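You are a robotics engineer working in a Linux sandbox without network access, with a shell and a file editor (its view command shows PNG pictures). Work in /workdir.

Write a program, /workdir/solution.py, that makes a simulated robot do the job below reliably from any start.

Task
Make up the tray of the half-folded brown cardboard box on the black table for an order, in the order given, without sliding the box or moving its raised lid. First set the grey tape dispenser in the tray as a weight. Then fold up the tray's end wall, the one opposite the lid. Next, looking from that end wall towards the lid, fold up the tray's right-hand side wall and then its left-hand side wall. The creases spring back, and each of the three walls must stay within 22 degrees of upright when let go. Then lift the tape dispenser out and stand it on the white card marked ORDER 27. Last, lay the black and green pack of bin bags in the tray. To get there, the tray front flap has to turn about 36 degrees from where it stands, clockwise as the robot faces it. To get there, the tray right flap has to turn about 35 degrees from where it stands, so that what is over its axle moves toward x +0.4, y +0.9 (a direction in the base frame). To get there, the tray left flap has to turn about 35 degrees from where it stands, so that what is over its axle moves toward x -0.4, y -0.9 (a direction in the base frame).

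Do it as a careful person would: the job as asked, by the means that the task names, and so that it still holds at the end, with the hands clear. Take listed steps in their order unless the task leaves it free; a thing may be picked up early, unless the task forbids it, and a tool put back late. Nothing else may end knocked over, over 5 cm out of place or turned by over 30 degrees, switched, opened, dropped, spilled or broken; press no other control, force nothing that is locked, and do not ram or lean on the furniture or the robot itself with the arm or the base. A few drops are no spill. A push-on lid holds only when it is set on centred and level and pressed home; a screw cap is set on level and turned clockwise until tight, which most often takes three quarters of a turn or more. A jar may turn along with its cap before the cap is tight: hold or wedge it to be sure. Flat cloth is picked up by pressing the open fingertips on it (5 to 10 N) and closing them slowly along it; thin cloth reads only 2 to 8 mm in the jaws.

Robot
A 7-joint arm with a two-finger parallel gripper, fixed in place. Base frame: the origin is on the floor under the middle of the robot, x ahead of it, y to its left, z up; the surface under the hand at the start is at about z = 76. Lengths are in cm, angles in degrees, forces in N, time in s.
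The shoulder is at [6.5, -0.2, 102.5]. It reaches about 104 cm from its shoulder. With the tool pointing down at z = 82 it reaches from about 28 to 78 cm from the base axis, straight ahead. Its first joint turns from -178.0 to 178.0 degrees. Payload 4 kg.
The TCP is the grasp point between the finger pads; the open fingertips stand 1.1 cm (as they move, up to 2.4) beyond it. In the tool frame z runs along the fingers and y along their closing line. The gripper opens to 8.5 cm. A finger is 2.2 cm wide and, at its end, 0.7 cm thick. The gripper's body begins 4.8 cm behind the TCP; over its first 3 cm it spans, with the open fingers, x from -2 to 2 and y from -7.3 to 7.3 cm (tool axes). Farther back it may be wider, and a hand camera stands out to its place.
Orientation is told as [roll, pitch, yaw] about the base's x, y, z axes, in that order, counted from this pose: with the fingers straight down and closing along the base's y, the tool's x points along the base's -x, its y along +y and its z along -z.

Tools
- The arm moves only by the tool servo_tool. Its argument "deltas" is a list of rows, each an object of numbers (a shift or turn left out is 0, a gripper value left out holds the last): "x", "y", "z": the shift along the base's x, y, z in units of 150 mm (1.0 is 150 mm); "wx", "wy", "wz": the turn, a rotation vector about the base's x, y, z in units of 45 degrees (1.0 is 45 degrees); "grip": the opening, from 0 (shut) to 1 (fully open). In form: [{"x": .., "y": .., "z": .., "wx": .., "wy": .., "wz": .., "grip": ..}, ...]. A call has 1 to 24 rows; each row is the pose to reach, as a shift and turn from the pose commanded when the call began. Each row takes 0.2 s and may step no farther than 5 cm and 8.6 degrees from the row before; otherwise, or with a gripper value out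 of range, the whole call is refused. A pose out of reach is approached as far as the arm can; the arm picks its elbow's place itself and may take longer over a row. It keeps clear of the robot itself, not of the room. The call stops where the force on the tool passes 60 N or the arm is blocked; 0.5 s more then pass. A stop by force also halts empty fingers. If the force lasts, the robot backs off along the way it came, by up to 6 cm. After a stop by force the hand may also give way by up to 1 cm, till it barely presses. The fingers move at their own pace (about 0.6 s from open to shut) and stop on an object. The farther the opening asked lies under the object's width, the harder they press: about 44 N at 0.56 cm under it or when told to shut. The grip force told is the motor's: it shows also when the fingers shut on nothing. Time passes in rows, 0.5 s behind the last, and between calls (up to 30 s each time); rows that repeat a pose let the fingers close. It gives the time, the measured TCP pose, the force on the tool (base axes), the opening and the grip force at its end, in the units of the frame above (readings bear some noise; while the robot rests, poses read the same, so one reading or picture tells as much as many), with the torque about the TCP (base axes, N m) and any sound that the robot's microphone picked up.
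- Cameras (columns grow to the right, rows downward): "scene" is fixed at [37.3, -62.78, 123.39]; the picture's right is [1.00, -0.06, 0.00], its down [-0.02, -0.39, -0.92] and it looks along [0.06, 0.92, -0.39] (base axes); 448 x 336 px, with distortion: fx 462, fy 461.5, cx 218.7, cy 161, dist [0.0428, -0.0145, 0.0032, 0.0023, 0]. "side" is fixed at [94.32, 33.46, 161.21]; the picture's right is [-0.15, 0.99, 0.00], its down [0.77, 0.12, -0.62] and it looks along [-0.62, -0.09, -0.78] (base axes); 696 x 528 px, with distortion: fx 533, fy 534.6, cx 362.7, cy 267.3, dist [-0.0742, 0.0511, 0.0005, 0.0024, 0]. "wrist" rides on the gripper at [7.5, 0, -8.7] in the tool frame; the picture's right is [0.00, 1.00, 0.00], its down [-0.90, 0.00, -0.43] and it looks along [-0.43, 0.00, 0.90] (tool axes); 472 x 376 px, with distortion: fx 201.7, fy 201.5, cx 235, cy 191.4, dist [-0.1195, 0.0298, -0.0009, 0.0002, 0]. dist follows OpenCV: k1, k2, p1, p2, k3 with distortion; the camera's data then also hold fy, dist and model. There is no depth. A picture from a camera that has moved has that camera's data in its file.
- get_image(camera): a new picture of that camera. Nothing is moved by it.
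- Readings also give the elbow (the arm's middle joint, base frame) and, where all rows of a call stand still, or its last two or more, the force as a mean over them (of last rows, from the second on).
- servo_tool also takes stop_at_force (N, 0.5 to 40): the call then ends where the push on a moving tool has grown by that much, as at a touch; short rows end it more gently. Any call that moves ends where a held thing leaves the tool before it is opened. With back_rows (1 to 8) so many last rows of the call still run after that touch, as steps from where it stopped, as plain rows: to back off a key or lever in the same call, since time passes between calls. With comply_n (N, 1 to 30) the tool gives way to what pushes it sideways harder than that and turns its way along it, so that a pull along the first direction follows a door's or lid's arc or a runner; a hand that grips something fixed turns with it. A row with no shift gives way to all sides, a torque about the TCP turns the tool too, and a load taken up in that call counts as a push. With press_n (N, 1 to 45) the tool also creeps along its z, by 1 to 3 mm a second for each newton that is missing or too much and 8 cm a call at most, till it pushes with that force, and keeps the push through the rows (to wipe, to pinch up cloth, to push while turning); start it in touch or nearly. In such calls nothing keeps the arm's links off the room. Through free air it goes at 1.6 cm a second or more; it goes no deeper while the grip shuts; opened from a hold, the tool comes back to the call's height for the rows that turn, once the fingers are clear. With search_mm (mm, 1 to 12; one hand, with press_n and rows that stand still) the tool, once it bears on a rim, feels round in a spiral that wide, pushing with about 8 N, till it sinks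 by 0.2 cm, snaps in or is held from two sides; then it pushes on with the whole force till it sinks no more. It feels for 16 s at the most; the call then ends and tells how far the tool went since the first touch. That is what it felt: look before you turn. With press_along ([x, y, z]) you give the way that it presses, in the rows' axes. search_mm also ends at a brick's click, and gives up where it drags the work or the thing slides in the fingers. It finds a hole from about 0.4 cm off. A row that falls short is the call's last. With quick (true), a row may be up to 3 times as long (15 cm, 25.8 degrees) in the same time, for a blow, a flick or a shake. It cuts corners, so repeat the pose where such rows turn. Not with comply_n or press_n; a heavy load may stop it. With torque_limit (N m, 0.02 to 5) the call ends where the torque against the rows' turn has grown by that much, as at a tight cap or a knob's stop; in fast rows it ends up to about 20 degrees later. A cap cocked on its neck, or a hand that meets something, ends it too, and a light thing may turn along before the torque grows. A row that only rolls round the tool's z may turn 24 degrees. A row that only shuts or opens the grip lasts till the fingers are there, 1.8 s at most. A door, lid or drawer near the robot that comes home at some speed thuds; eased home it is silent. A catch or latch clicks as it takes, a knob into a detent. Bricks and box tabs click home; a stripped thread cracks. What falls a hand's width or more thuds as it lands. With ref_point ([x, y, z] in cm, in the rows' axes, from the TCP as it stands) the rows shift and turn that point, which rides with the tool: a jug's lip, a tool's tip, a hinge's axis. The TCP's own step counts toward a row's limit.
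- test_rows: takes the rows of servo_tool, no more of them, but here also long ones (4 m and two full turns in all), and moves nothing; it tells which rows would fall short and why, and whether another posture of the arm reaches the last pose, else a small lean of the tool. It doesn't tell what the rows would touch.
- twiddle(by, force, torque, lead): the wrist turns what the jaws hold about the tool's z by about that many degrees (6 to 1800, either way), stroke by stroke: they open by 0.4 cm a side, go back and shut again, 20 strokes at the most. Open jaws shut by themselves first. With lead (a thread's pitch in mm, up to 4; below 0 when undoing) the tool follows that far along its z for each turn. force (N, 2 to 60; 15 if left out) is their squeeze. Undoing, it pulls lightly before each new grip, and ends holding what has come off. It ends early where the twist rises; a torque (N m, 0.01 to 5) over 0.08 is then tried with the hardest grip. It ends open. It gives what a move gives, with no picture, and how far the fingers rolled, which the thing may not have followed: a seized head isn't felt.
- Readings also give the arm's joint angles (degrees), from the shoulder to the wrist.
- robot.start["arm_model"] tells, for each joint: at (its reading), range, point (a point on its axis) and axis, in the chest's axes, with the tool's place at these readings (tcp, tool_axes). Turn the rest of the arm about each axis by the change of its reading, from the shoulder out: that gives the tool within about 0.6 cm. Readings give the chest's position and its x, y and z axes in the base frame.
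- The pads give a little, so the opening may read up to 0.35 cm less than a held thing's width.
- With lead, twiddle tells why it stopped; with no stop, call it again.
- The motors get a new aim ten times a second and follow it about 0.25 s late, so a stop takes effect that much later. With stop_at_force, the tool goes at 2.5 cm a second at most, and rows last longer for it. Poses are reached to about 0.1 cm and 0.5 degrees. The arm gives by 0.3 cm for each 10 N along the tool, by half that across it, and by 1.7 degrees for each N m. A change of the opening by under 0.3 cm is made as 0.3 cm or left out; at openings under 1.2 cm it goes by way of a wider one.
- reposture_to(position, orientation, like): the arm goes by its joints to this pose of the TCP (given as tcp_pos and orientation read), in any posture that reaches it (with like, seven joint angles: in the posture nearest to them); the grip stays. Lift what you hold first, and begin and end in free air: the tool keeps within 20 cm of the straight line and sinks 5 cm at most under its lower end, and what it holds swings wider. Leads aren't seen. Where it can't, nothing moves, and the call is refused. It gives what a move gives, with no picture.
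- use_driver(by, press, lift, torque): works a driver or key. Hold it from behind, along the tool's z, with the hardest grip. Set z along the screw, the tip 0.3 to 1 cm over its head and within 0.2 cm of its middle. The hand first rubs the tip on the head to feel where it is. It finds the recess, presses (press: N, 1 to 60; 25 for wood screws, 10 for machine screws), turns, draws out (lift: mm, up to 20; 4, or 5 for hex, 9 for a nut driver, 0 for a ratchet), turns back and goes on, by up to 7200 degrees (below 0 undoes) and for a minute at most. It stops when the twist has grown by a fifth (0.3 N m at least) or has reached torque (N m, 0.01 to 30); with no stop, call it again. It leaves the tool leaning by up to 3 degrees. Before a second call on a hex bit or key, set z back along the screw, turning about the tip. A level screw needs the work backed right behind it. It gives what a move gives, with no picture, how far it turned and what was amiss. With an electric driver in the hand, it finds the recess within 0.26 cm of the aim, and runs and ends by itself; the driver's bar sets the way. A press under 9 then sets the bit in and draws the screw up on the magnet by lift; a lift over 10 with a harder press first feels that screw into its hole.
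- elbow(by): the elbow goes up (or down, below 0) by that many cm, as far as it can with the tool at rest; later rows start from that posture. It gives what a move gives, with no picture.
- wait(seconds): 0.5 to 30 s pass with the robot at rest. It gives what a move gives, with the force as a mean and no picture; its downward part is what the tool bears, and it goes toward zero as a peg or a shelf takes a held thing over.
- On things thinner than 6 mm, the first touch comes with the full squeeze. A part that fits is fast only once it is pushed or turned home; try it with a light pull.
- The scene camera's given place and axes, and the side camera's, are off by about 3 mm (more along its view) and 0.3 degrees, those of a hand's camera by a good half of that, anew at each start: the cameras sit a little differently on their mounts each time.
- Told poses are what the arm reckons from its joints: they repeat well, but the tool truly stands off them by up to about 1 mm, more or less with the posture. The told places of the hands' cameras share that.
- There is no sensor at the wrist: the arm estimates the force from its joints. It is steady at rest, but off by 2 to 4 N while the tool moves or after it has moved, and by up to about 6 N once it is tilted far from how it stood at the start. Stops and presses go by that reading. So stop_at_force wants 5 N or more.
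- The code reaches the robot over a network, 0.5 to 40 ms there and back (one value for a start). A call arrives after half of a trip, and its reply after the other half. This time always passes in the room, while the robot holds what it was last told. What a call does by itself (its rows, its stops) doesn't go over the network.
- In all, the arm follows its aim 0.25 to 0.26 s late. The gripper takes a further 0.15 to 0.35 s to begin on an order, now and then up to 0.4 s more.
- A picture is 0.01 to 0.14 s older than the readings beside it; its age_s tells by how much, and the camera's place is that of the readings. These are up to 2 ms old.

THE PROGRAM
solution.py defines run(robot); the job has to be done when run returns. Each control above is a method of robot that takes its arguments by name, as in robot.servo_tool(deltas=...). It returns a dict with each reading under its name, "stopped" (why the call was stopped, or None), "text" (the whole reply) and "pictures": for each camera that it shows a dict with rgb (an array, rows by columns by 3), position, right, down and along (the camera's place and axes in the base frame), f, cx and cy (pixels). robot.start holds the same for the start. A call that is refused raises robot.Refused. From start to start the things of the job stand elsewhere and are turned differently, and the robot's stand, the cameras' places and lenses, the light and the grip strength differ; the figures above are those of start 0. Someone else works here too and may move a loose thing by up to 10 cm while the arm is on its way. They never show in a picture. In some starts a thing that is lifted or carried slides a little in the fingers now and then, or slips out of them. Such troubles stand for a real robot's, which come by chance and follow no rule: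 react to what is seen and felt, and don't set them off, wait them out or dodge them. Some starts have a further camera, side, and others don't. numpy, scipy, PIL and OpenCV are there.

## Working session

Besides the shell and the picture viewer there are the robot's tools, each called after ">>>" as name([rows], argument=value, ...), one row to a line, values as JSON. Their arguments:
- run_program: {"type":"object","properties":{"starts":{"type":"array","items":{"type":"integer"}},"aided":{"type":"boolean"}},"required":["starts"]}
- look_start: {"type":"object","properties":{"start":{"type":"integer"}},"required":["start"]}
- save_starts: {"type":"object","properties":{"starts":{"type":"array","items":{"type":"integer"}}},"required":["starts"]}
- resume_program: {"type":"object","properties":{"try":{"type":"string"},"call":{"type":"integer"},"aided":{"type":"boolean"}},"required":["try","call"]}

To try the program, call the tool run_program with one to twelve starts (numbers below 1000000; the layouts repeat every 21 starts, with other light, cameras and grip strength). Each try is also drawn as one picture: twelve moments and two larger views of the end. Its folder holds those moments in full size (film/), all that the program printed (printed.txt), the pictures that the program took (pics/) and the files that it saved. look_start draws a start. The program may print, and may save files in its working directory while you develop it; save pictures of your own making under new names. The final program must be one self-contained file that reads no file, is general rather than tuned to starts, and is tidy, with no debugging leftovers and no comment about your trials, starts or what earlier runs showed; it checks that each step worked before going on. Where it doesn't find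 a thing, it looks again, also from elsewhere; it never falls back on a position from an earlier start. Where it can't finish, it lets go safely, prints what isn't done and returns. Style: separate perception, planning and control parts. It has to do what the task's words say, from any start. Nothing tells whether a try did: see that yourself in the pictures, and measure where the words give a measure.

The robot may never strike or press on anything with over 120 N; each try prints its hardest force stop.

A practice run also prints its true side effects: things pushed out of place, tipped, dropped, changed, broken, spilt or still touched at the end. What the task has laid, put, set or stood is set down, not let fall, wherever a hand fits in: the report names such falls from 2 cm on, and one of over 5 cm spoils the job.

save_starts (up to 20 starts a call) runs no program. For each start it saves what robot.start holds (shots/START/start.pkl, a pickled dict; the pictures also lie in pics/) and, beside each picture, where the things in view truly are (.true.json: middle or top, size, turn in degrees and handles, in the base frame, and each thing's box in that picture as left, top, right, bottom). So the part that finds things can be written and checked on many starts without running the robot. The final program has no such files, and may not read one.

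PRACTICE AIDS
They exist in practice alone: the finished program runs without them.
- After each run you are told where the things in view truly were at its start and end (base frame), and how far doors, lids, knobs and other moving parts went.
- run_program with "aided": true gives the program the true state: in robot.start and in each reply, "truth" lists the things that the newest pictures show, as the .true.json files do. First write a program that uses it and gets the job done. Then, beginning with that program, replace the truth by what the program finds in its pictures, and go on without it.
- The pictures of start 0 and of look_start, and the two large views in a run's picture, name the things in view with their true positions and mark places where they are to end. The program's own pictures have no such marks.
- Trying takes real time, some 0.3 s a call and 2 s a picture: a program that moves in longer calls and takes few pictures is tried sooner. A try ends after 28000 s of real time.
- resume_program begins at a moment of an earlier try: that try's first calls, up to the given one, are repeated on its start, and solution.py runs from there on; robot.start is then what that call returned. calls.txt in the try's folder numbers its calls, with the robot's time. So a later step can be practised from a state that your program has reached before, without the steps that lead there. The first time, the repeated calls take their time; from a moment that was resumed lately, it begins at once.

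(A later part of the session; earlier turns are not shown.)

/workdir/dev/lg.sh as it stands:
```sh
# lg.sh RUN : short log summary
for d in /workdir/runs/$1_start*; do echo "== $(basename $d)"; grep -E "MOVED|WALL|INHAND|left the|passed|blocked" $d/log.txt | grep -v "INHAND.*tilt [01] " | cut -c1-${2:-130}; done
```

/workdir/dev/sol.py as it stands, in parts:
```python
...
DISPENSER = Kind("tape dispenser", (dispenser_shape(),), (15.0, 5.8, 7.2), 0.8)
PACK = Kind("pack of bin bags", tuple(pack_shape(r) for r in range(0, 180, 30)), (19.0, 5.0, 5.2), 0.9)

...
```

>>> run_program(starts=[2,3,6,8,9,10], aided=true)

```text
start 2: the program ran to its end; ended at 300 s after 139 calls; force stops 0; side effects: none; picture: runs/013_start2/film.png
truly, at the start (base frame, cm): tape dispenser middle [64.3, 6.4, 79.6], turned 45.0 degrees; half-folded box middle [44.5, 30.4, 76.1], turned -25.0 degrees; tray front flap middle [32.5, 36.0, 78.4], turned to 54.0 degrees (shut 90.0, open 0.0); tray right flap middle [38.9, 19.6, 78.4], turned to 55.0 degrees (shut 90.0, open 0.0); tray left flap middle [49.2, 41.7, 78.4], turned to 55.0 degrees (shut 90.0, open 0.0); order card middle [20.5, 48.8, 76.1], turned 45.0 degrees; roll of bin bags middle [22.7, 69.2, 78.6], turned 45.0 degrees; tray left corner tab middle [37.8, 45.7, 79.7], turned to 64.0 degrees (shut 90.0, open 0.0); tray right corner tab middle [28.8, 26.1, 79.8], turned to 81.0 degrees (shut 90.0, open 0.0); lid left corner tab middle [65.1, 32.9, 100.7], turned to 85.4 degrees (shut 85.0, open 0.0); lid front flap middle [61.2, 22.7, 100.0], turned to 74.0 degrees (shut 74.0, open 0.0); lid right corner tab middle [55.9, 13.1, 100.7], turned to 85.4 degrees (shut 85.0, open 0.0); lid left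 flap middle [65.0, 34.4, 88.5], turned to 73.0 degrees (shut 73.0, open 0.0); kitchen roll pack middle [59.7, 67.2, 106.0], turned -46.0 degrees; lid top flap middle [62.3, 22.2, 87.4], turned to 82.0 degrees (shut 82.0, open 0.0); lid right flap middle [54.6, 12.2, 88.5], turned to 73.0 degrees (shut 73.0, open 0.0)
truly, at the end (base frame, cm): tape dispenser middle [20.4, 48.9, 79.8], turned 44.0 degrees; half-folded box middle [44.3, 30.1, 76.1], turned -25.0 degrees; tray front flap middle [33.3, 35.1, 78.8], turned to 79.1 degrees (shut 90.0, open 0.0); tray right flap middle [39.4, 20.5, 78.9], turned to 86.2 degrees (shut 90.0, open 0.0); tray left flap middle [48.3, 40.0, 78.9], turned to 87.8 degrees (shut 90.0, open 0.0); order card middle [20.5, 48.9, 76.1], turned 45.0 degrees; roll of bin bags middle [44.5, 30.1, 78.8], turned -24.0 degrees; lid right corner tab middle [55.8, 12.8, 100.7], turned to 85.4 degrees (shut 85.0, open 0.0); lid front flap middle [61.0, 22.4, 100.0], turned to 74.0 degrees (shut 74.0, open 0.0); lid left corner tab middle [64.8, 32.7, 100.7], turned to 85.4 degrees (shut 85.0, open 0.0); lid right flap middle [54.5, 11.9, 88.5], turned to 73.0 degrees (shut 73.0, open 0.0); tray right corner tab middle [30.4, 25.9, 79.7], turned to 116.0 degrees (shut 90.0, open 0.0); lid top flap middle [62.1, 21.9, 87.4], turned to 82.0 degrees (shut 82.0, open 0.0); lid left flap middle [64.7, 34.2, 88.5], turned to 73.0 degrees (shut 73.0, open 0.0); tray left corner tab middle [38.4, 43.3, 79.7], turned to 119.3 degrees (shut 90.0, open 0.0); lid right back tab middle [52.5, 12.3, 77.6], turned to 87.7 degrees (shut 88.0, open 0.0)
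truly, parts that move: tray front flap turns from 90 (shut) to 0 (open) degrees: 54 at the start, 53.9 to 100.8 on the way, 79.1 at the end; tray right flap turns from 90 (shut) to 0 (open) degrees: 55 at the start, 54.9 to 104.5 on the way, 86.2 at the end; tray left flap turns from 90 (shut) to 0 (open) degrees: 55 at the start, 54.9 to 106.1 on the way, 87.8 at the end; tray left corner tab turns from 90 (shut) to 0 (open) degrees: 64 at the start, 64 to 137.5 on the way, 119.3 at the end; tray right corner tab turns from 90 (shut) to 0 (open) degrees: 81 at the start, 81 to 134.3 on the way, 116 at the end; lid left corner tab turns from 85 (shut) to 0 (open) degrees: 85.4 at the start, 85.4 to 85.4 on the way, 85.4 at the end; lid front flap turns from 74 (shut) to 0 (open) degrees: 74 at the start, 74 to 74 on the way, 74 at the end; lid right corner tab turns from 85 (shut) to 0 (open) degrees: 85.4 at the start, 85.4 to 85.4 on the way, 85.4 at the end
Trying again: the thing slipped out of the fingers.
Done.

start 3: the program ran to its end; ended at 271 s after 122 calls; force stops 0; side effects: none; picture: runs/013_start3/film.png
truly, at the start (base frame, cm): tape dispenser middle [71.4, -0.7, 79.6], turned 45.0 degrees; half-folded box middle [51.6, 23.3, 76.1], turned -25.0 degrees; tray front flap middle [39.6, 29.0, 78.4], turned to 54.0 degrees (shut 90.0, open 0.0); tray right flap middle [46.0, 12.5, 78.4], turned to 55.0 degrees (shut 90.0, open 0.0); tray left flap middle [56.3, 34.6, 78.4], turned to 55.0 degrees (shut 90.0, open 0.0); order card middle [27.6, 41.7, 76.1], turned 45.0 degrees; roll of bin bags middle [29.8, 62.2, 78.6], turned 45.0 degrees; lid right corner tab middle [62.9, 6.0, 100.7], turned to 85.4 degrees (shut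 85.0, open 0.0); lid right flap middle [61.7, 5.1, 88.5], turned to 73.0 degrees (shut 73.0, open 0.0); lid front flap middle [68.3, 15.6, 100.0], turned to 74.0 degrees (shut 74.0, open 0.0); lid right back tab middle [59.7, 5.5, 77.6], turned to 87.7 degrees (shut 88.0, open 0.0); lid top flap middle [69.3, 15.1, 87.4], turned to 82.0 degrees (shut 82.0, open 0.0); tray right corner tab middle [35.9, 19.0, 79.8], turned to 81.0 degrees (shut 90.0, open 0.0); lid left corner tab middle [72.2, 25.8, 100.7], turned to 85.4 degrees (shut 85.0, open 0.0); lid back flap middle [65.0, 17.1, 76.1], turned to -0.0 degrees (shut 98.0, open 0.0); lid left flap middle [72.0, 27.3, 88.5], turned to 73.0 degrees (shut 73.0, open 0.0)
truly, at the end (base frame, cm): tape dispenser middle [27.4, 41.7, 79.8], turned -135.0 degrees; half-folded box middle [51.6, 23.3, 76.1], turned -25.0 degrees; tray front flap middle [40.6, 28.5, 78.8], turned to 79.3 degrees (shut 90.0, open 0.0); tray right flap middle [46.6, 13.8, 78.9], turned to 86.7 degrees (shut 90.0, open 0.0); tray left flap middle [55.7, 33.2, 78.9], turned to 88.1 degrees (shut 90.0, open 0.0); order card middle [27.6, 41.8, 76.1], turned 45.0 degrees; roll of bin bags middle [51.9, 23.2, 78.8], turned -24.0 degrees; lid right corner tab middle [62.9, 6.0, 100.7], turned to 85.4 degrees (shut 85.0, open 0.0); lid front flap middle [68.3, 15.6, 100.0], turned to 74.0 degrees (shut 74.0, open 0.0); lid left corner tab middle [72.1, 25.8, 100.7], turned to 85.4 degrees (shut 85.0, open 0.0); tray right corner tab middle [37.7, 19.2, 79.7], turned to 117.0 degrees (shut 90.0, open 0.0); lid right flap middle [61.7, 5.1, 88.5], turned to 73.0 degrees (shut 73.0, open 0.0); lid top flap middle [69.3, 15.1, 87.4], turned to 82.0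 degrees (shut 82.0, open 0.0); tray left corner tab middle [45.7, 36.5, 79.7], turned to 120.0 degrees (shut 90.0, open 0.0); lid left flap middle [72.0, 27.3, 88.5], turned to 73.0 degrees (shut 73.0, open 0.0); lid right back tab middle [59.7, 5.5, 77.6], turned to 87.7 degrees (shut 88.0, open 0.0)
truly, parts that move: tray front flap turns from 90 (shut) to 0 (open) degrees: 54 at the start, 53.9 to 101.6 on the way, 79.3 at the end; tray right flap turns from 90 (shut) to 0 (open) degrees: 55 at the start, 54.9 to 104.7 on the way, 86.7 at the end; tray left flap turns from 90 (shut) to 0 (open) degrees: 55 at the start, 54.9 to 105.9 on the way, 88.1 at the end; lid right corner tab turns from 85 (shut) to 0 (open) degrees: 85.4 at the start, 85.4 to 85.4 on the way, 85.4 at the end; lid right flap turns from 73 (shut) to 0 (open) degrees: 73 at the start, 73 to 73 on the way, 73 at the end; lid front flap turns from 74 (shut) to 0 (open) degrees: 74 at the start, 74 to 74 on the way, 74 at the end; lid right back tab turns from 88 (shut) to 0 (open) degrees: 87.7 at the start, 87.7 to 87.7 on the way, 87.7 at the end; lid top flap turns from 82 (shut) to 0 (open) degrees: 82 at the start, 82 to 82 on the way, 82 at the end
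Done.

start 6: the program ran to its end; ended at 250 s after 113 calls; force stops 0; side effects: none; picture: runs/013_start6/film.png
truly, at the start (base frame, cm): tape dispenser middle [64.3, -0.7, 79.6], turned 45.0 degrees; half-folded box middle [44.5, 23.4, 76.1], turned -25.0 degrees; tray front flap middle [32.5, 29.0, 78.4], turned to 54.0 degrees (shut 90.0, open 0.0); tray right flap middle [38.9, 12.5, 78.4], turned to 55.0 degrees (shut 90.0, open 0.0); tray left flap middle [49.2, 34.6, 78.4], turned to 55.0 degrees (shut 90.0, open 0.0); order card middle [20.5, 41.7, 76.1], turned 45.0 degrees; roll of bin bags middle [22.7, 62.2, 78.6], turned 45.0 degrees; lid right corner tab middle [55.9, 6.1, 100.7], turned to 85.4 degrees (shut 85.0, open 0.0); lid front flap middle [61.2, 15.6, 100.0], turned to 74.0 degrees (shut 74.0, open 0.0); lid right flap middle [54.6, 5.1, 88.5], turned to 73.0 degrees (shut 73.0, open 0.0); lid top flap middle [62.3, 15.1, 87.4], turned to 82.0 degrees (shut 82.0, open 0.0); lid left corner tab middle [65.1, 25.8, 100.7], turned to 85.4 degrees (shut 85.0, open 0.0); lid right back tab middle [52.6, 5.6, 77.6], turned to 87.7 degrees (shut 88.0, open 0.0); lid left flap middle [65.0, 27.4, 88.5], turned to 73.0 degrees (shut 73.0, open 0.0); tray right corner tab middle [28.8, 19.0, 79.8], turned to 81.0 degrees (shut 90.0, open 0.0); lid back flap middle [57.9, 17.1, 76.1], turned to -0.0 degrees (shut 98.0, open 0.0)
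truly, at the end (base frame, cm): tape dispenser middle [20.3, 41.7, 79.8], turned 45.0 degrees; half-folded box middle [44.5, 23.3, 76.1], turned -25.0 degrees; tray front flap middle [33.5, 28.5, 78.8], turned to 78.2 degrees (shut 90.0, open 0.0); tray right flap middle [39.5, 13.7, 78.9], turned to 85.8 degrees (shut 90.0, open 0.0); tray left flap middle [48.6, 33.2, 78.9], turned to 88.5 degrees (shut 90.0, open 0.0); order card middle [20.5, 41.8, 76.1], turned 45.0 degrees; roll of bin bags middle [44.5, 23.2, 78.8], turned -24.0 degrees; lid front flap middle [61.2, 15.6, 100.0], turned to 74.0 degrees (shut 74.0, open 0.0); lid right corner tab middle [55.9, 6.0, 100.7], turned to 85.4 degrees (shut 85.0, open 0.0); lid left corner tab middle [65.1, 25.8, 100.7], turned to 85.4 degrees (shut 85.0, open 0.0); lid right flap middle [54.6, 5.1, 88.5], turned to 73.0 degrees (shut 73.0, open 0.0); lid top flap middle [62.3, 15.1, 87.4], turned to 82.0 degrees (shut 82.0, open 0.0); lid left flap middle [65.0, 27.4, 88.5], turned to 73.0 degrees (shut 73.0, open 0.0); tray right corner tab middle [30.6, 19.2, 79.8], turned to 114.6 degrees (shut 90.0, open 0.0); tray left corner tab middle [38.6, 36.6, 79.8], turned to 118.4 degrees (shut 90.0, open 0.0); lid back flap middle [57.9, 17.1, 76.1], turned to -0.0 degrees (shut 98.0, open 0.0)
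truly, parts that move: tray front flap turns from 90 (shut) to 0 (open) degrees: 54 at the start, 53.9 to 100.5 on the way, 78.2 at the end; tray right flap turns from 90 (shut) to 0 (open) degrees: 55 at the start, 54.9 to 103.8 on the way, 85.8 at the end; tray left flap turns from 90 (shut) to 0 (open) degrees: 55 at the start, 54.9 to 106.3 on the way, 88.5 at the end; lid right corner tab turns from 85 (shut) to 0 (open) degrees: 85.4 at the start, 85.4 to 85.4 on the way, 85.4 at the end; lid front flap turns from 74 (shut) to 0 (open) degrees: 74 at the start, 74 to 74 on the way, 74 at the end; lid right flap turns from 73 (shut) to 0 (open) degrees: 73 at the start, 73 to 73 on the way, 73 at the end; lid top flap turns from 82 (shut) to 0 (open) degrees: 82 at the start, 82 to 82 on the way, 82 at the end; lid left corner tab turns from 85 (shut) to 0 (open) degrees: 85.4 at the start, 85.4 to 85.4 on the way, 85.4 at the end
Done.

start 8: the program ran to its end; ended at 273 s after 123 calls; force stops 0; side effects: none; picture: runs/013_start8/film.png
truly, at the start (base frame, cm): tape dispenser middle [67.9, 2.9, 79.6], turned 45.0 degrees; half-folded box middle [48.1, 26.9, 76.1], turned -25.0 degrees; tray front flap middle [36.0, 32.5, 78.4], turned to 54.0 degrees (shut 90.0, open 0.0); tray right flap middle [42.5, 16.1, 78.4], turned to 55.0 degrees (shut 90.0, open 0.0); tray left flap middle [52.8, 38.1, 78.4], turned to 55.0 degrees (shut 90.0, open 0.0); order card middle [24.0, 45.3, 76.1], turned 45.0 degrees; roll of bin bags middle [26.2, 65.7, 78.6], turned 45.0 degrees; lid front flap middle [64.7, 19.1, 100.0], turned to 74.0 degrees (shut 74.0, open 0.0); lid right corner tab middle [59.4, 9.6, 100.7], turned to 85.4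 degrees (shut 85.0, open 0.0); lid left corner tab middle [68.6, 29.3, 100.7], turned to 85.4 degrees (shut 85.0, open 0.0); lid top flap middle [65.8, 18.6, 87.4], turned to 82.0 degrees (shut 82.0, open 0.0); lid right flap middle [58.1, 8.7, 88.5], turned to 73.0 degrees (shut 73.0, open 0.0); lid left flap middle [68.5, 30.9, 88.5], turned to 73.0 degrees (shut 73.0, open 0.0); tray right corner tab middle [32.4, 22.6, 79.8], turned to 81.0 degrees (shut 90.0, open 0.0); tray left corner tab middle [41.4, 42.1, 79.7], turned to 64.0 degrees (shut 90.0, open 0.0); lid back flap middle [61.5, 20.6, 76.1], turned to -0.0 degrees (shut 98.0, open 0.0)
truly, at the end (base frame, cm): tape dispenser middle [23.9, 45.5, 79.8], turned 45.0 degrees; half-folded box middle [48.1, 26.9, 76.1], turned -25.0 degrees; tray front flap middle [37.0, 32.1, 78.8], turned to 77.7 degrees (shut 90.0, open 0.0); tray right flap middle [43.1, 17.3, 78.9], turned to 86.1 degrees (shut 90.0, open 0.0); tray left flap middle [52.2, 36.8, 78.9], turned to 87.7 degrees (shut 90.0, open 0.0); order card middle [24.1, 45.3, 76.1], turned 45.0 degrees; roll of bin bags middle [48.2, 26.7, 78.8], turned -24.0 degrees; lid right corner tab middle [59.4, 9.6, 100.7], turned to 85.4 degrees (shut 85.0, open 0.0); lid front flap middle [64.7, 19.1, 100.0], turned to 74.0 degrees (shut 74.0, open 0.0); lid left corner tab middle [68.6, 29.3, 100.7], turned to 85.4 degrees (shut 85.0, open 0.0); lid right flap middle [58.1, 8.7, 88.5], turned to 73.0 degrees (shut 73.0, open 0.0); tray right corner tab middle [34.1, 22.8, 79.8], turned to 114.2 degrees (shut 90.0, open 0.0); lid top flap middle [65.8, 18.6, 87.4], turned to 82.0 degrees (shut 82.0, open 0.0); tray left corner tab middle [42.1, 40.2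, 79.8], turned to 117.3 degrees (shut 90.0, open 0.0); lid left flap middle [68.5, 30.9, 88.5], turned to 73.0 degrees (shut 73.0, open 0.0); lid right back tab middle [56.2, 9.1, 77.6], turned to 87.7 degrees (shut 88.0, open 0.0)
truly, parts that move: tray front flap turns from 90 (shut) to 0 (open) degrees: 54 at the start, 53.9 to 100 on the way, 77.7 at the end; tray right flap turns from 90 (shut) to 0 (open) degrees: 55 at the start, 54.9 to 103.8 on the way, 86.1 at the end; tray left flap turns from 90 (shut) to 0 (open) degrees: 55 at the start, 54.9 to 105.5 on the way, 87.7 at the end; lid front flap turns from 74 (shut) to 0 (open) degrees: 74 at the start, 74 to 74 on the way, 74 at the end; lid right corner tab turns from 85 (shut) to 0 (open) degrees: 85.4 at the start, 85.4 to 85.4 on the way, 85.4 at the end; lid left corner tab turns from 85 (shut) to 0 (open) degrees: 85.4 at the start, 85.4 to 85.4 on the way, 85.4 at the end; lid top flap turns from 82 (shut) to 0 (open) degrees: 82 at the start, 82 to 82 on the way, 82 at the end; lid right flap turns from 73 (shut) to 0 (open) degrees: 73 at the start, 73 to 73 on the way, 73 at the end
Done.

start 9: the program ran to its end; ended at 275 s after 123 calls; force stops 0; side effects: none; picture: runs/013_start9/film.png
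truly, at the start (base frame, cm): tape dispenser middle [82.0, 2.9, 79.6], turned 45.0 degrees; half-folded box middle [62.2, 26.9, 76.1], turned -25.0 degrees; tray front flap middle [50.2, 32.5, 78.4], turned to 54.0 degrees (shut 90.0, open 0.0); tray right flap middle [56.6, 16.1, 78.4], turned to 55.0 degrees (shut 90.0, open 0.0); tray left flap middle [66.9, 38.2, 78.4], turned to 55.0 degrees (shut 90.0, open 0.0); order card middle [38.2, 45.3, 76.1], turned 45.0 degrees; roll of bin bags middle [40.4, 65.7, 78.6], turned 45.0 degrees; lid right corner tab middle [73.5, 9.6, 100.7], turned to 85.4 degrees (shut 85.0, open 0.0); lid right flap middle [72.3, 8.7, 88.5], turned to 73.0 degrees (shut 73.0, open 0.0); lid right back tab middle [70.3, 9.1, 77.6], turned to 87.7 degrees (shut 88.0, open 0.0); lid front flap middle [78.9, 19.1, 100.0], turned to 74.0 degrees (shut 74.0, open 0.0); tray right corner tab middle [46.5, 22.6, 79.8], turned to 81.0 degrees (shut 90.0, open 0.0); tray right flap middle [68.2, -28.6, 64.3], turned to 16.5 degrees (shut 90.0, open 0.0); tray right flap middle [67.9, -28.6, 63.8], turned to 9.6 degrees (shut 90.0, open 0.0); tray right flap middle [67.9, -28.4, 63.4], turned to 5.7 degrees (shut 90.0, open 0.0); tray right flap middle [67.8, -28.4, 63.1], turned to 2.7 degrees (shut 90.0, open 0.0)
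truly, at the end (base frame, cm): tape dispenser middle [37.6, 44.9, 79.8], turned -135.0 degrees; half-folded box middle [62.2, 26.8, 76.1], turned -25.0 degrees; tray front flap middle [51.1, 32.0, 78.8], turned to 77.1 degrees (shut 90.0, open 0.0); tray right flap middle [57.2, 17.3, 78.9], turned to 86.9 degrees (shut 90.0, open 0.0); tray left flap middle [66.3, 36.8, 78.9], turned to 87.3 degrees (shut 90.0, open 0.0); order card middle [38.2, 45.3, 76.1], turned 45.0 degrees; roll of bin bags middle [62.0, 27.1, 78.8], turned -26.0 degrees; lid right corner tab middle [73.5, 9.6, 100.7], turned to 85.4 degrees (shut 85.0, open 0.0); tray right corner tab middle [48.2, 22.8, 79.8], turned to 115.2 degrees (shut 90.0, open 0.0); lid front flap middle [78.9, 19.1, 100.0], turned to 74.0 degrees (shut 74.0, open 0.0); lid right flap middle [72.3, 8.6, 88.5], turned to 73.0 degrees (shut 73.0, open 0.0); tray left corner tab middle [56.3, 40.2, 79.8], turned to 116.1 degrees (shut 90.0, open 0.0); lid left corner tab middle [82.7, 29.3, 100.7], turned to 85.4 degrees (shut 85.0, open 0.0)
truly, parts that move: tray front flap turns from 90 (shut) to 0 (open) degrees: 54 at the start, 53.9 to 99.4 on the way, 77.1 at the end; tray right flap turns from 90 (shut) to 0 (open) degrees: 55 at the start, 55 to 55 on the way, 55 at the end; tray left flap turns from 90 (shut) to 0 (open) degrees: 55 at the start, 54.9 to 105.2 on the way, 87.3 at the end; lid right corner tab turns from 85 (shut) to 0 (open) degrees: 85.4 at the start, 85.4 to 85.4 on the way, 85.4 at the end; lid right flap turns from 73 (shut) to 0 (open) degrees: 73 at the start, 73 to 73 on the way, 73 at the end; lid right back tab turns from 88 (shut) to 0 (open) degrees: 87.7 at the start, 87.7 to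 87.7 on the way, 87.7 at the end; lid front flap turns from 74 (shut) to 0 (open) degrees: 74 at the start, 74 to 74 on the way, 74 at the end; tray right corner tab turns from 90 (shut) to 0 (open) degrees: 81 at the start, -0.1 to 133.2 on the way, 115.2 at the end
Done.

start 10: the program ran to its end; ended at 252 s after 113 calls; force stops 0; side effects: none; picture: runs/013_start10/film.png
truly, at the start (base frame, cm): tape dispenser middle [64.3, 6.4, 79.6], turned 45.0 degrees; half-folded box middle [44.5, 30.4, 76.1], turned -25.0 degrees; tray front flap middle [32.5, 36.0, 78.4], turned to 54.0 degrees (shut 90.0, open 0.0); tray right flap middle [38.9, 19.6, 78.4], turned to 55.0 degrees (shut 90.0, open 0.0); tray left flap middle [49.2, 41.7, 78.4], turned to 55.0 degrees (shut 90.0, open 0.0); order card middle [20.5, 48.8, 76.1], turned 45.0 degrees; roll of bin bags middle [22.7, 69.2, 78.6], turned 45.0 degrees; lid right corner tab middle [55.9, 13.1, 100.7], turned to 85.4 degrees (shut 85.0, open 0.0); lid front flap middle [61.2, 22.7, 100.0], turned to 74.0 degrees (shut 74.0, open 0.0); lid right flap middle [54.6, 12.2, 88.5], turned to 73.0 degrees (shut 73.0, open 0.0); lid top flap middle [62.3, 22.2, 87.4], turned to 82.0 degrees (shut 82.0, open 0.0); lid left corner tab middle [65.1, 32.9, 100.7], turned to 85.4 degrees (shut 85.0, open 0.0); lid right back tab middle [52.6, 12.6, 77.6], turned to 87.7 degrees (shut 88.0, open 0.0); tray right corner tab middle [28.8, 26.1, 79.8], turned to 81.0 degrees (shut 90.0, open 0.0); lid left flap middle [65.0, 34.4, 88.5], turned to 73.0 degrees (shut 73.0, open 0.0); lid back flap middle [57.9, 24.2, 76.1], turned to -0.0 degrees (shut 98.0, open 0.0)
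truly, at the end (base frame, cm): tape dispenser middle [20.6, 48.8, 79.8], turned 46.0 degrees; half-folded box middle [44.5, 30.4, 76.1], turned -25.0 degrees; tray front flap middle [33.4, 35.6, 78.8], turned to 77.3 degrees (shut 90.0, open 0.0); tray right flap middle [39.6, 20.9, 78.9], turned to 87.6 degrees (shut 90.0, open 0.0); tray left flap middle [48.6, 40.4, 78.9], turned to 87.9 degrees (shut 90.0, open 0.0); order card middle [20.5, 48.9, 76.1], turned 45.0 degrees; roll of bin bags middle [44.4, 30.4, 78.8], turned -24.0 degrees; lid right corner tab middle [55.9, 13.1, 100.7], turned to 85.4 degrees (shut 85.0, open 0.0); lid front flap middle [61.2, 22.7, 100.0], turned to 74.0 degrees (shut 74.0, open 0.0); lid left corner tab middle [65.1, 32.9, 100.7], turned to 85.4 degrees (shut 85.0, open 0.0); lid right flap middle [54.6, 12.2, 88.5], turned to 73.0 degrees (shut 73.0, open 0.0); tray right corner tab middle [30.5, 26.4, 79.8], turned to 116.6 degrees (shut 90.0, open 0.0); lid top flap middle [62.3, 22.2, 87.4], turned to 82.0 degrees (shut 82.0, open 0.0); lid left flap middle [65.0, 34.5, 88.5], turned to 73.0 degrees (shut 73.0, open 0.0); tray left corner tab middle [38.6, 43.8, 79.8], turned to 117.4 degrees (shut 90.0, open 0.0); lid right back tab middle [52.6, 12.7, 77.6], turned to 87.7 degrees (shut 88.0, open 0.0)
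truly, parts that move: tray front flap turns from 90 (shut) to 0 (open) degrees: 54 at the start, 53.9 to 99.7 on the way, 77.3 at the end; tray right flap turns from 90 (shut) to 0 (open) degrees: 55 at the start, 54.9 to 105.5 on the way, 87.6 at the end; tray left flap turns from 90 (shut) to 0 (open) degrees: 55 at the start, 54.9 to 105.7 on the way, 87.9 at the end; lid right corner tab turns from 85 (shut) to 0 (open) degrees: 85.4 at the start, 85.4 to 85.4 on the way, 85.4 at the end; lid front flap turns from 74 (shut) to 0 (open) degrees: 74 at the start, 74 to 74 on the way, 74 at the end; lid right flap turns from 73 (shut) to 0 (open) degrees: 73 at the start, 73 to 73 on the way, 73 at the end; lid top flap turns from 82 (shut) to 0 (open) degrees: 82 at the start, 82 to 82 on the way, 82 at the end; lid left corner tab turns from 85 (shut) to 0 (open) degrees: 85.4 at the start, 85.4 to 85.4 on the way, 85.4 at the end
Done.
```

```bash
cd /workdir/dev; ./lg.sh 013 150; for d in ../runs/013_start*; do echo == $d; grep -E "p[0-9]+ (tape|pack|order|box)" $d/log.txt | grep -v "h 38" | sed -E 's/^\[[^]]*\] //; s/ [0-9.]+s$//; s/tape disp/D/; s/pack of b/P/; s/order car/C/; s/box/B/; s/err //' | tr '\n' '|'; echo; done | cut -c1-900
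```

```text
== 013_start10
[120.2 #44] WALL (0, 0) [83.5, 54.5, 55.5] [82.1, 54.9, 54.9]
[139.9 #54] WALL (0, 1) [81.5, 89.5, 56.0] [77.2, 87.9, 54.9]
[158.9 #64] WALL (0, 2) [81.5, 89.5, 88.0] [77.1, 87.7, 88.1]
[160.7 #66] WALL (0,) [82.5, 89.5, 88.0] [77.1, 87.7, 88.1]
[224.9 #98] INHAND roll o [-0.5 -0.  -0.4] tilt 2 gap 5.0 at [22.7 67.6 87.6]
[245.6 #111] WALL (0,) [82.0, 88.5, 88.5] [77.3, 87.6, 87.9]
== 013_start2
[116.8 #44] WALL (0, 0) [81.0, 53.0, 53.0] [80.3, 54.9, 54.9]
[139.2 #54] WALL (0, 0) [85.0, 53.5, 53.0] [83.7, 54.9, 54.9]
[158.2 #64] WALL (0, 1) [80.0, 85.5, 54.5] [78.8, 86.8, 54.9]
[177.8 #74] WALL (0, 2) [79.5, 85.5, 87.0] [78.8, 86.7, 88.5]
[179.6 #76] WALL (0,) [78.5, 84.5, 86.5] [78.8, 86.7, 88.5]
[205.0 #87] MOVED half-f [44.5 30.4 76.1] -> [44.4 30.1 76.1] -25.0 0 tcp [43.68, 30.53, 88.21]
[205.0 #87] stop stopped in row 6: the held thing left the tool; the commanded pose is  [43.68, 30.53, 88.21] F [-0.7, 0.9, -0.8]
[273.7 #124] INHAND roll o [-0.5 -0.  -0.4] tilt 2 gap 4.97 at [22.7 67.6 87.6]
[293.8 #137] WALL (0,) [79.0, 84.0, 86.0] [79.1, 86.2, 87.8]
== 013_start3
[116.0 #44] WALL (0, 0) [81.5, 53.0, 53.5] [81.4, 54.9, 54.9]
[138.2 #54] WALL (0, 0) [84.0, 53.0, 54.0] [84.0, 54.9, 54.9]
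[157.8 #64] WALL (0, 1) [79.5, 85.5, 53.5] [79.1, 87.0, 54.9]
[176.7 #74] WALL (0, 2) [81.0, 86.0, 88.0] [79.1, 86.9, 88.3]
[178.6 #76] WALL (0,) [81.0, 86.0, 88.0] [79.1, 86.9, 88.3]
[244.4 #108] INHAND roll o [-0.2 -0.  -0.4] tilt 2 gap 4.97 at [29.7 62.1 87.6]
[248.5 #110] INHAND roll o [-0.3  0.  -0.8] tilt 2 gap 4.97 at [51.7 23.3 87.4]
[263.9 #120] WALL (0,) [81.0, 86.0, 87.5] [79.3, 86.7, 88.1]
== 013_start6
[117.6 #44] WALL (0, 0) [83.5, 53.5, 54.5] [82.8, 54.9, 54.9]
[137.4 #54] WALL (0, 1) [78.5, 85.5, 50.5] [78.0, 86.1, 54.9]
[156.7 #64] WALL (0, 2) [79.5, 85.5, 87.0] [78.0, 86.0, 88.7]
[158.4 #66] WALL (0,) [80.5, 86.0, 88.0] [78.0, 86.0, 88.7]
[223.3 #98] INHAND roll o [-0.6 -0.1 -0.3] tilt 3 gap 4.96 at [22.8 61.9 87.7]
[244.1 #111] WALL (0,) [81.0, 86.0, 87.5] [78.2, 85.8, 88.5]
== 013_start8
[118.9 #44] WALL (0, 0) [81.0, 52.5, 53.5] [80.4, 54.9, 54.9]
[141.5 #54] WALL (0, 0) [83.0, 52.0, 53.0] [82.4, 54.9, 54.9]
[160.7 #64] WALL (0, 1) [78.5, 85.0, 53.0] [77.5, 86.4, 54.9]
[181.3 #74] WALL (0, 2) [77.0, 85.5, 84.5] [77.5, 86.2, 87.8]
[183.0 #76] WALL (0,) [78.0, 86.5, 85.0] [77.5, 86.2, 87.8]
[247.2 #108] INHAND roll o [-0.4  0.1 -0.4] tilt 2 gap 4.99 at [26.1 65.6 87.4]
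[266.5 #121] WALL (0,) [77.5, 85.5, 83.5] [77.7, 86.1, 87.7]
== 013_start9
[113.8 #43] WALL (0, 0) [81.0, 54.0, 54.5] [80.1, 54.9, 54.9]
[135.9 #53] WALL (0, 0) [82.5, 54.0, 55.0] [81.7, 54.9, 54.9]
[155.0 #63] WALL (0, 1) [78.0, 85.0, 53.0] [76.8, 87.3, 54.9]
[173.9 #73] WALL (0, 2) [79.0, 85.5, 88.0] [76.9, 87.1, 87.6]
[175.6 #75] WALL (0,) [78.5, 85.5, 87.0] [76.9, 87.1, 87.6]
[244.2 #108] INHAND roll o [ 0.5  0.1 -0.4] tilt 2 gap 4.96 at [40.3 64.3 87.7]
[268.3 #121] WALL (0,) [78.0, 85.0, 87.5] [77.1, 86.9, 87.3]
== ../runs/013_start10
p04 B 0.58 -0.1 0.1 -0 h 21|p05 D 0.64 0.3 0.1 -180 h 17|p06 D 0.70 0.1 0.1 0 h 9|p07 D 0.79 -0.0 0.1 -1 h 3|p08 B 0.63 -0.0 0.1 -0 h 12|p09 D 0.79 -0.1 -0.1 -1 h 21|p09 B 0.58 -0.1 0.1 -0 h 21|p10 B 0.56 -0.2 0.1 -0 h 21|p11 B 0.52 -0.4 -0.0 -0 h 21|p12 B 0.49 -0.5 -0.0 -0 h 22|p13 B 0.55 -0.5 -0.1 -0 h 22|p14 C 0.81 -0.1 0.0 0 h 26|p15 D 0.76 -0.1 0.0 -0 h 17|p16 D 0.78 0.0 -0.0 -1 h 9|p17 D 0.77 0.1 0.0 -1 h 3|p18 C 0.49 -15.3 7.1 -89 h 12|p19 D 0.78 0.1 0.0 -1 h 26|p19 C 0.36 -18.7 4.7 -4 h 26|p20 B 0.60 -0.4 -0.0 0 h 22|p21 P 0.81 0.5 0.1 1 h 15|p22 P 0.77 1.4 -0.0 0 h 7|p23 P 0.78 1.4 -0.0 -1 h 3|p24 B 0.58 -0.3 0.1 1 h 12|p25 P 0.80 -0.0 -0.2 -1 h 21|p25 B 0.58 -0.5 0.1 -0 h 21|p26 B 0.53 -0.5 0.1 0 h 22|
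== ../runs/013_start2
p04 B 0.55 -0.3 -0.0 0 h 22|p05 D 0.66 0.3 -0.0 -180 h 17|p06 D 0.72 0.3 -0.0 0 h 9|p07 D 0.80 0.2 0.1 -1 h 3|p08 B 0.62 0.2 -0.1 0 h 12|p09 D 0.81 -0.3 -0.0 0 h 21|p09 B 0.55 -0.4 -0.0 0 h 21|p10 B 0.53 -0.4 -0.0 0 h 21|p11 B 0.53 -0.4 -0.0 -0 h 21|p12 B 0.53 -0.4 -0.0 0 h 21|p13 B 0.51 -0.4 -0.0 -0 h 21|p14 B 0.52 -0.3 -0.0 -0 h 21|p15 C 0.89 -0.3 0.2 -0 h 26|p16 D 0.78 -0.3 -0.1 0 h 17|p17 D 0.79 -0.2 -0.1 0 h 9|p18 D 0.81 -0.2 -0.0 1 h 3|p19 C 0.88 -0.3 0.2 -0 h 26|p20 D 0.76 -0.3 -0.2 0 h 35|p21 D 0.79 -0.4 -0.1 0 h 17|p22 D 0.80 -0.3 -0.1 0 h 9|p23 D 0.80 -0.2 -0.1 1 h 3|p24 C 0.45 -15.7 7.1 -89 h 12|p25 D 0.83 -0.4 0.0 1 h 26|p25 C 0.43 2.7 0.1 -0 h 26|p26 B 0.58 -0.3 -0.0 1 h 21|p27 P 0.79 0.4 -0.1 0 h 15|p28 P 0.79 1.3 -0.1 0 h 7|p29 P 0.79 1.3 -0.2 -1 h 3|p30 B 0.48 0.0 -0.1 -0 h 12|p31 P 0.81 -0.3 -0.3 -1 h 21|p31 B 0.58 -0.3 -0.1 0 h 21|p32 B 0.53 -0.3 -0.1 -0 h 21|
== ../runs/013_start3
p04 B 0.54 -0.2 -0.1 0 h 21|p05 D 0.69 -0.4 0.1 -180 h 17|p06 D 0.72 0.3 0.1 1 h 9|p07 D 0.82 0.1 0.2 -1 h 3|p08 B 0.62 0.0 -0.1 0 h 12|p09 D 0.79 -0.1 -0.0 -0 h 21|p09 B 0.55 -0.2 -0.0 0 h 21|p10 B 0.51 -0.3 -0.1 0 h 21|p11 B 0.51 -0.3 -0.1 0 h 21|p12 B 0.46 -0.3 -0.0 0 h 21|p13 B 0.49 -0.4 -0.0 -0 h 21|p14 B 0.53 -0.4 -0.0 0 h 21|p15 C 0.86 -0.1 0.2 -0 h 26|p16 D 0.78 -0.2 -0.1 0 h 17|p17 D 0.79 -0.2 -0.1 -1 h 9|p18 D 0.79 -0.2 -0.1 -1 h 3|p19 C 0.33 13.8 5.5 0 h 12|p20 D 0.80 0.1 -0.1 0 h 26|p20 C 0.31 -22.0 6.0 -41 h 26|p21 B 0.58 -0.4 -0.1 0 h 22|p22 P 0.84 0.1 -0.1 0 h 15|p23 P 0.80 0.7 -0.0 0 h 7|p24 P 0.79 1.3 -0.1 -1 h 3|p25 B 0.57 -0.1 -0.0 0 h 12|p26 P 0.77 -0.3 -0.3 -1 h 21|p26 B 0.56 -0.4 -0.1 -0 h 21|p27 B 0.50 -0.4 -0.1 0 h 22|
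== ../runs/013_start6
p04 B 0.50 -0.0 -0.1 0 h 22|p05 D 0.66 0.3 -0.0 -180 h 17|p06 D 0.73 0.0 -0.1 1 h 9|p07 D 0.83 0.3 -0.1 0 h 3|p08 B 0.56 0.3 0.2 -0 h 12|p09 D 0.80 -0.0 -0.1 1 h 21|p09 B 0.50 0.1 -0.2 -0 h 21|p10 B 0.46 -0.1 -0.0 -0 h 21|p11 B 0.40 -0.1 -0.2 -0 h 22|p12 B 0.43 -0.2 -0.1 -1 h 22|p13 B 0.47 -0.2 -0.1 -0 h 22|p14 C 0.83 -0.1 0.2 0 h 26|p15 D 0.76 -0.1 -0.1 1 h 17|p16 D 0.77 0.2 -0.1 0 h 9|p17 D 0.79 0.0 -0.0 0 h 3|p18 C 0.48 -15.3 7.4 -89 h 12|p19 D 0.81 0.0 -0.2 0 h 26|p19 C 0.33 -1.7 -0.1 1 h 26|p20 B 0.53 -0.3 -0.1 -0 h 22|p21 P 0.83 0.5 -0.3 -0 h 15|p22 P 0.79 0.8 -0.2 -0 h 7|p23 P 0.78 1.3 -0.2 -1 h 3|p24 B 0.46 0.0 -0.1 -1 h 12|p25 P 0.80 -0.0 -0.3 -0 h 22|p25 B 0.53 -0.3 -0.1 0 h 22|p26 B 0.46 -0.3 -0.1 -0 h 22|
== ../runs/013_start8
p04 B 0.51 -0.2 -0.2 0 h 22|p05 D 0.66 -0.2 0.1 -180 h 17|p06 D 0.71 0.1 -0.0 1 h 9|p07 D 0.81 0.0 -0.0 -1 h 3|p08 B 0.57 0.0 -0.2 0 h 12|p09 D 0.80 -0.3 -0.2 0 h 21|p09 B 0.50 -0.3 -0.2 0 h 21|p10 B 0.48 -0.4 -0.2 0 h 22|p11 B 0.46 -0.4 -0.2 0 h 22|p12 B 0.45 -0.5 -0.2 0 h 22|p13 B 0.41 -0.4 -0.3 1 h 22|p14 B 0.45 -0.4 -0.3 -0 h 21|p15 C 0.88 -0.2 0.1 0 h 26|p16 D 0.80 -0.3 -0.1 1 h 18|p17 D 0.81 -0.3 -0.1 1 h 9|p18 D 0.81 -0.2 -0.0 1 h 3|p19 C 0.44 -15.6 7.2 -89 h 12|p20 D 0.84 -0.3 -0.0 0 h 26|p20 C 0.37 2.9 0.6 0 h 26|p21 B 0.55 -0.4 -0.3 -0 h 22|p22 P 0.83 0.3 -0.1 1 h 15|p23 P 0.80 1.1 -0.1 -0 h 7|p24 P 0.79 1.2 -0.0 -1 h 3|p25 B 0.50 -0.0 -0.3 0 h 12|p26 P 0.79 -0.4 -0.5 -0 h 21|p26 B 0.50 -0.4 -0.4 1 h 21|p27 B 0.46 -0.4 -0.4 -0 h 21|
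== ../runs/013_start9
p04 B 0.57 -0.3 0.1 0 h 22|p05 D 0.77 0.4 0.1 0 h 17|p06 D 0.81 0.3 0.1 0 h 9|p07 D 0.82 0.5 0.2 -1 h 3|p08 B 0.60 0.3 0.3 0 h 12|p09 D 0.82 -0.3 0.0 0 h 22|p09 B 0.56 -0.3 0.0 0 h 22|p10 B 0.54 -0.5 0.0 0 h 22|p11 B 0.54 -0.5 0.0 0 h 22|p12 B 0.49 -0.5 0.1 0 h 22|p13 B 0.51 -0.6 0.1 -0 h 22|p14 B 0.56 -0.6 0.1 0 h 22|p15 C 0.87 -0.3 0.2 0 h 25|p16 D 0.79 -0.4 0.0 -0 h 17|p17 D 0.79 -0.3 -0.0 -0 h 9|p18 D 0.79 -0.2 -0.0 -0 h 3|p19 C 0.33 13.5 5.3 -8 h 12|p20 D 0.77 0.0 0.1 0 h 25|p20 C 0.26 -18.9 -1.8 -10 h 25|p21 B 0.59 -0.6 0.1 0 h 22|p22 P 0.82 0.4 0.1 1 h 15|p23 P 0.79 0.4 0.1 0 h 7|p24 P 0.77 0.1 0.1 1 h 3|p25 B 0.55 0.3 0.3 0 h 12|p26 P 0.81 -0.0 -0.3 0 h 22|p26 B 0.58 -0.5 0.1 -0 h 22|p27 B 0.51 -0.6 0.2 -0 h 22|
```

```bash
cd /workdir/dev; awk -F'[][ #]+' '$2>195 && $2<222' ../runs/013_start2/log.txt | cut -c1-170; awk -F'[][ #]+' '$2>195 && $2<207' ../runs/013_start2/calls.txt | head; tail -n +84 ../runs/013_start2/calls.txt | head -8 | cut -c1-200
```

```text
[197.1 #83]   mv [43.6, 30.6, 85.4, -24.0, 0.0] 0.5 8.0 j [41, 36, 3, 95, -2, 50, 119]
[200.3 #84]   mv [43.6, 30.6, 79.2, -24.0, 0.0] 0.5 8.0 j [41, 42, 3, 98, -3, 41, 120]
[200.3 #85] p18 tape disp 0.81 err -0.2 -0.0 1 h 3 1.0s
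[205.0 #87] MOVED half-f [44.5 30.4 76.1] -> [44.4 30.1 76.1] -25.0 0 tcp [43.68, 30.53, 88.21]
[205.0 #87] INHAND tape d [ 0.2 -1.4 -8.4] tilt 0 gap 0.48 at [43.3 29.2 79.8]
[205.0 #87] stop stopped in row 6: the held thing left the tool; the commanded pose is  [43.68, 30.53, 88.21] F [-0.7, 0.9, -0.8]
[205.0 #87]   mv [43.6, 30.6, 88.2, -24.0, 0.0] 1.5  flaps [78.9, 86.3, 87.9, 116.2, 119.5] at [-0.8  0.1 12.1] [-0.7, 0.9, -0.8]
[208.5 #89]   mv [43.7, 30.5, 90.2, -24.1, -0.1] 0.5 15.0 j [41, 32, 4, 92, -2, 57, 119]
[209.8 #90]   mv [34.6, 35.5, 96.1, -9.6, -0.0] 4.0  j [49, 24, -2, 92, 1, 64, 118]
[211.5 #91]   mv [17.6, 48.5, 101.9, 4.9, 0.0] 4.0  j [71, 28, -9, 75, 4, 78, 105]
[211.5 #92] p19 order car 0.88 err -0.3 0.2 -0 h 26 0.2s
[213.9 #93]   mv [41.1, 30.7, 111.1, -3.2, 0.0] 4.0  j [41, 21, 0, 68, 0, 91, 136]
[213.9 #94] p20 tape disp 0.76 err -0.3 -0.2 0 h 35 0.9s
[217.3 #95]   mv [42.9, 29.1, 93.4, -22.6, 0.0] 4.0  j [42, 28, 5, 92, -2, 61, 121]
[217.3 #96] p21 tape disp 0.79 err -0.4 -0.1 0 h 17 0.8s
83 197.1 s servo_tool
84 200.3 s servo_tool
85 200.3 s get_image
86 203.0 s servo_tool
87 205.0 s servo_tool
84 200.3 s servo_tool
85 200.3 s get_image
86 203.0 s servo_tool
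87 205.0 s servo_tool
88 207.0 s servo_tool
89 208.5 s servo_tool
90 209.8 s servo_tool
91 211.5 s servo_tool
```

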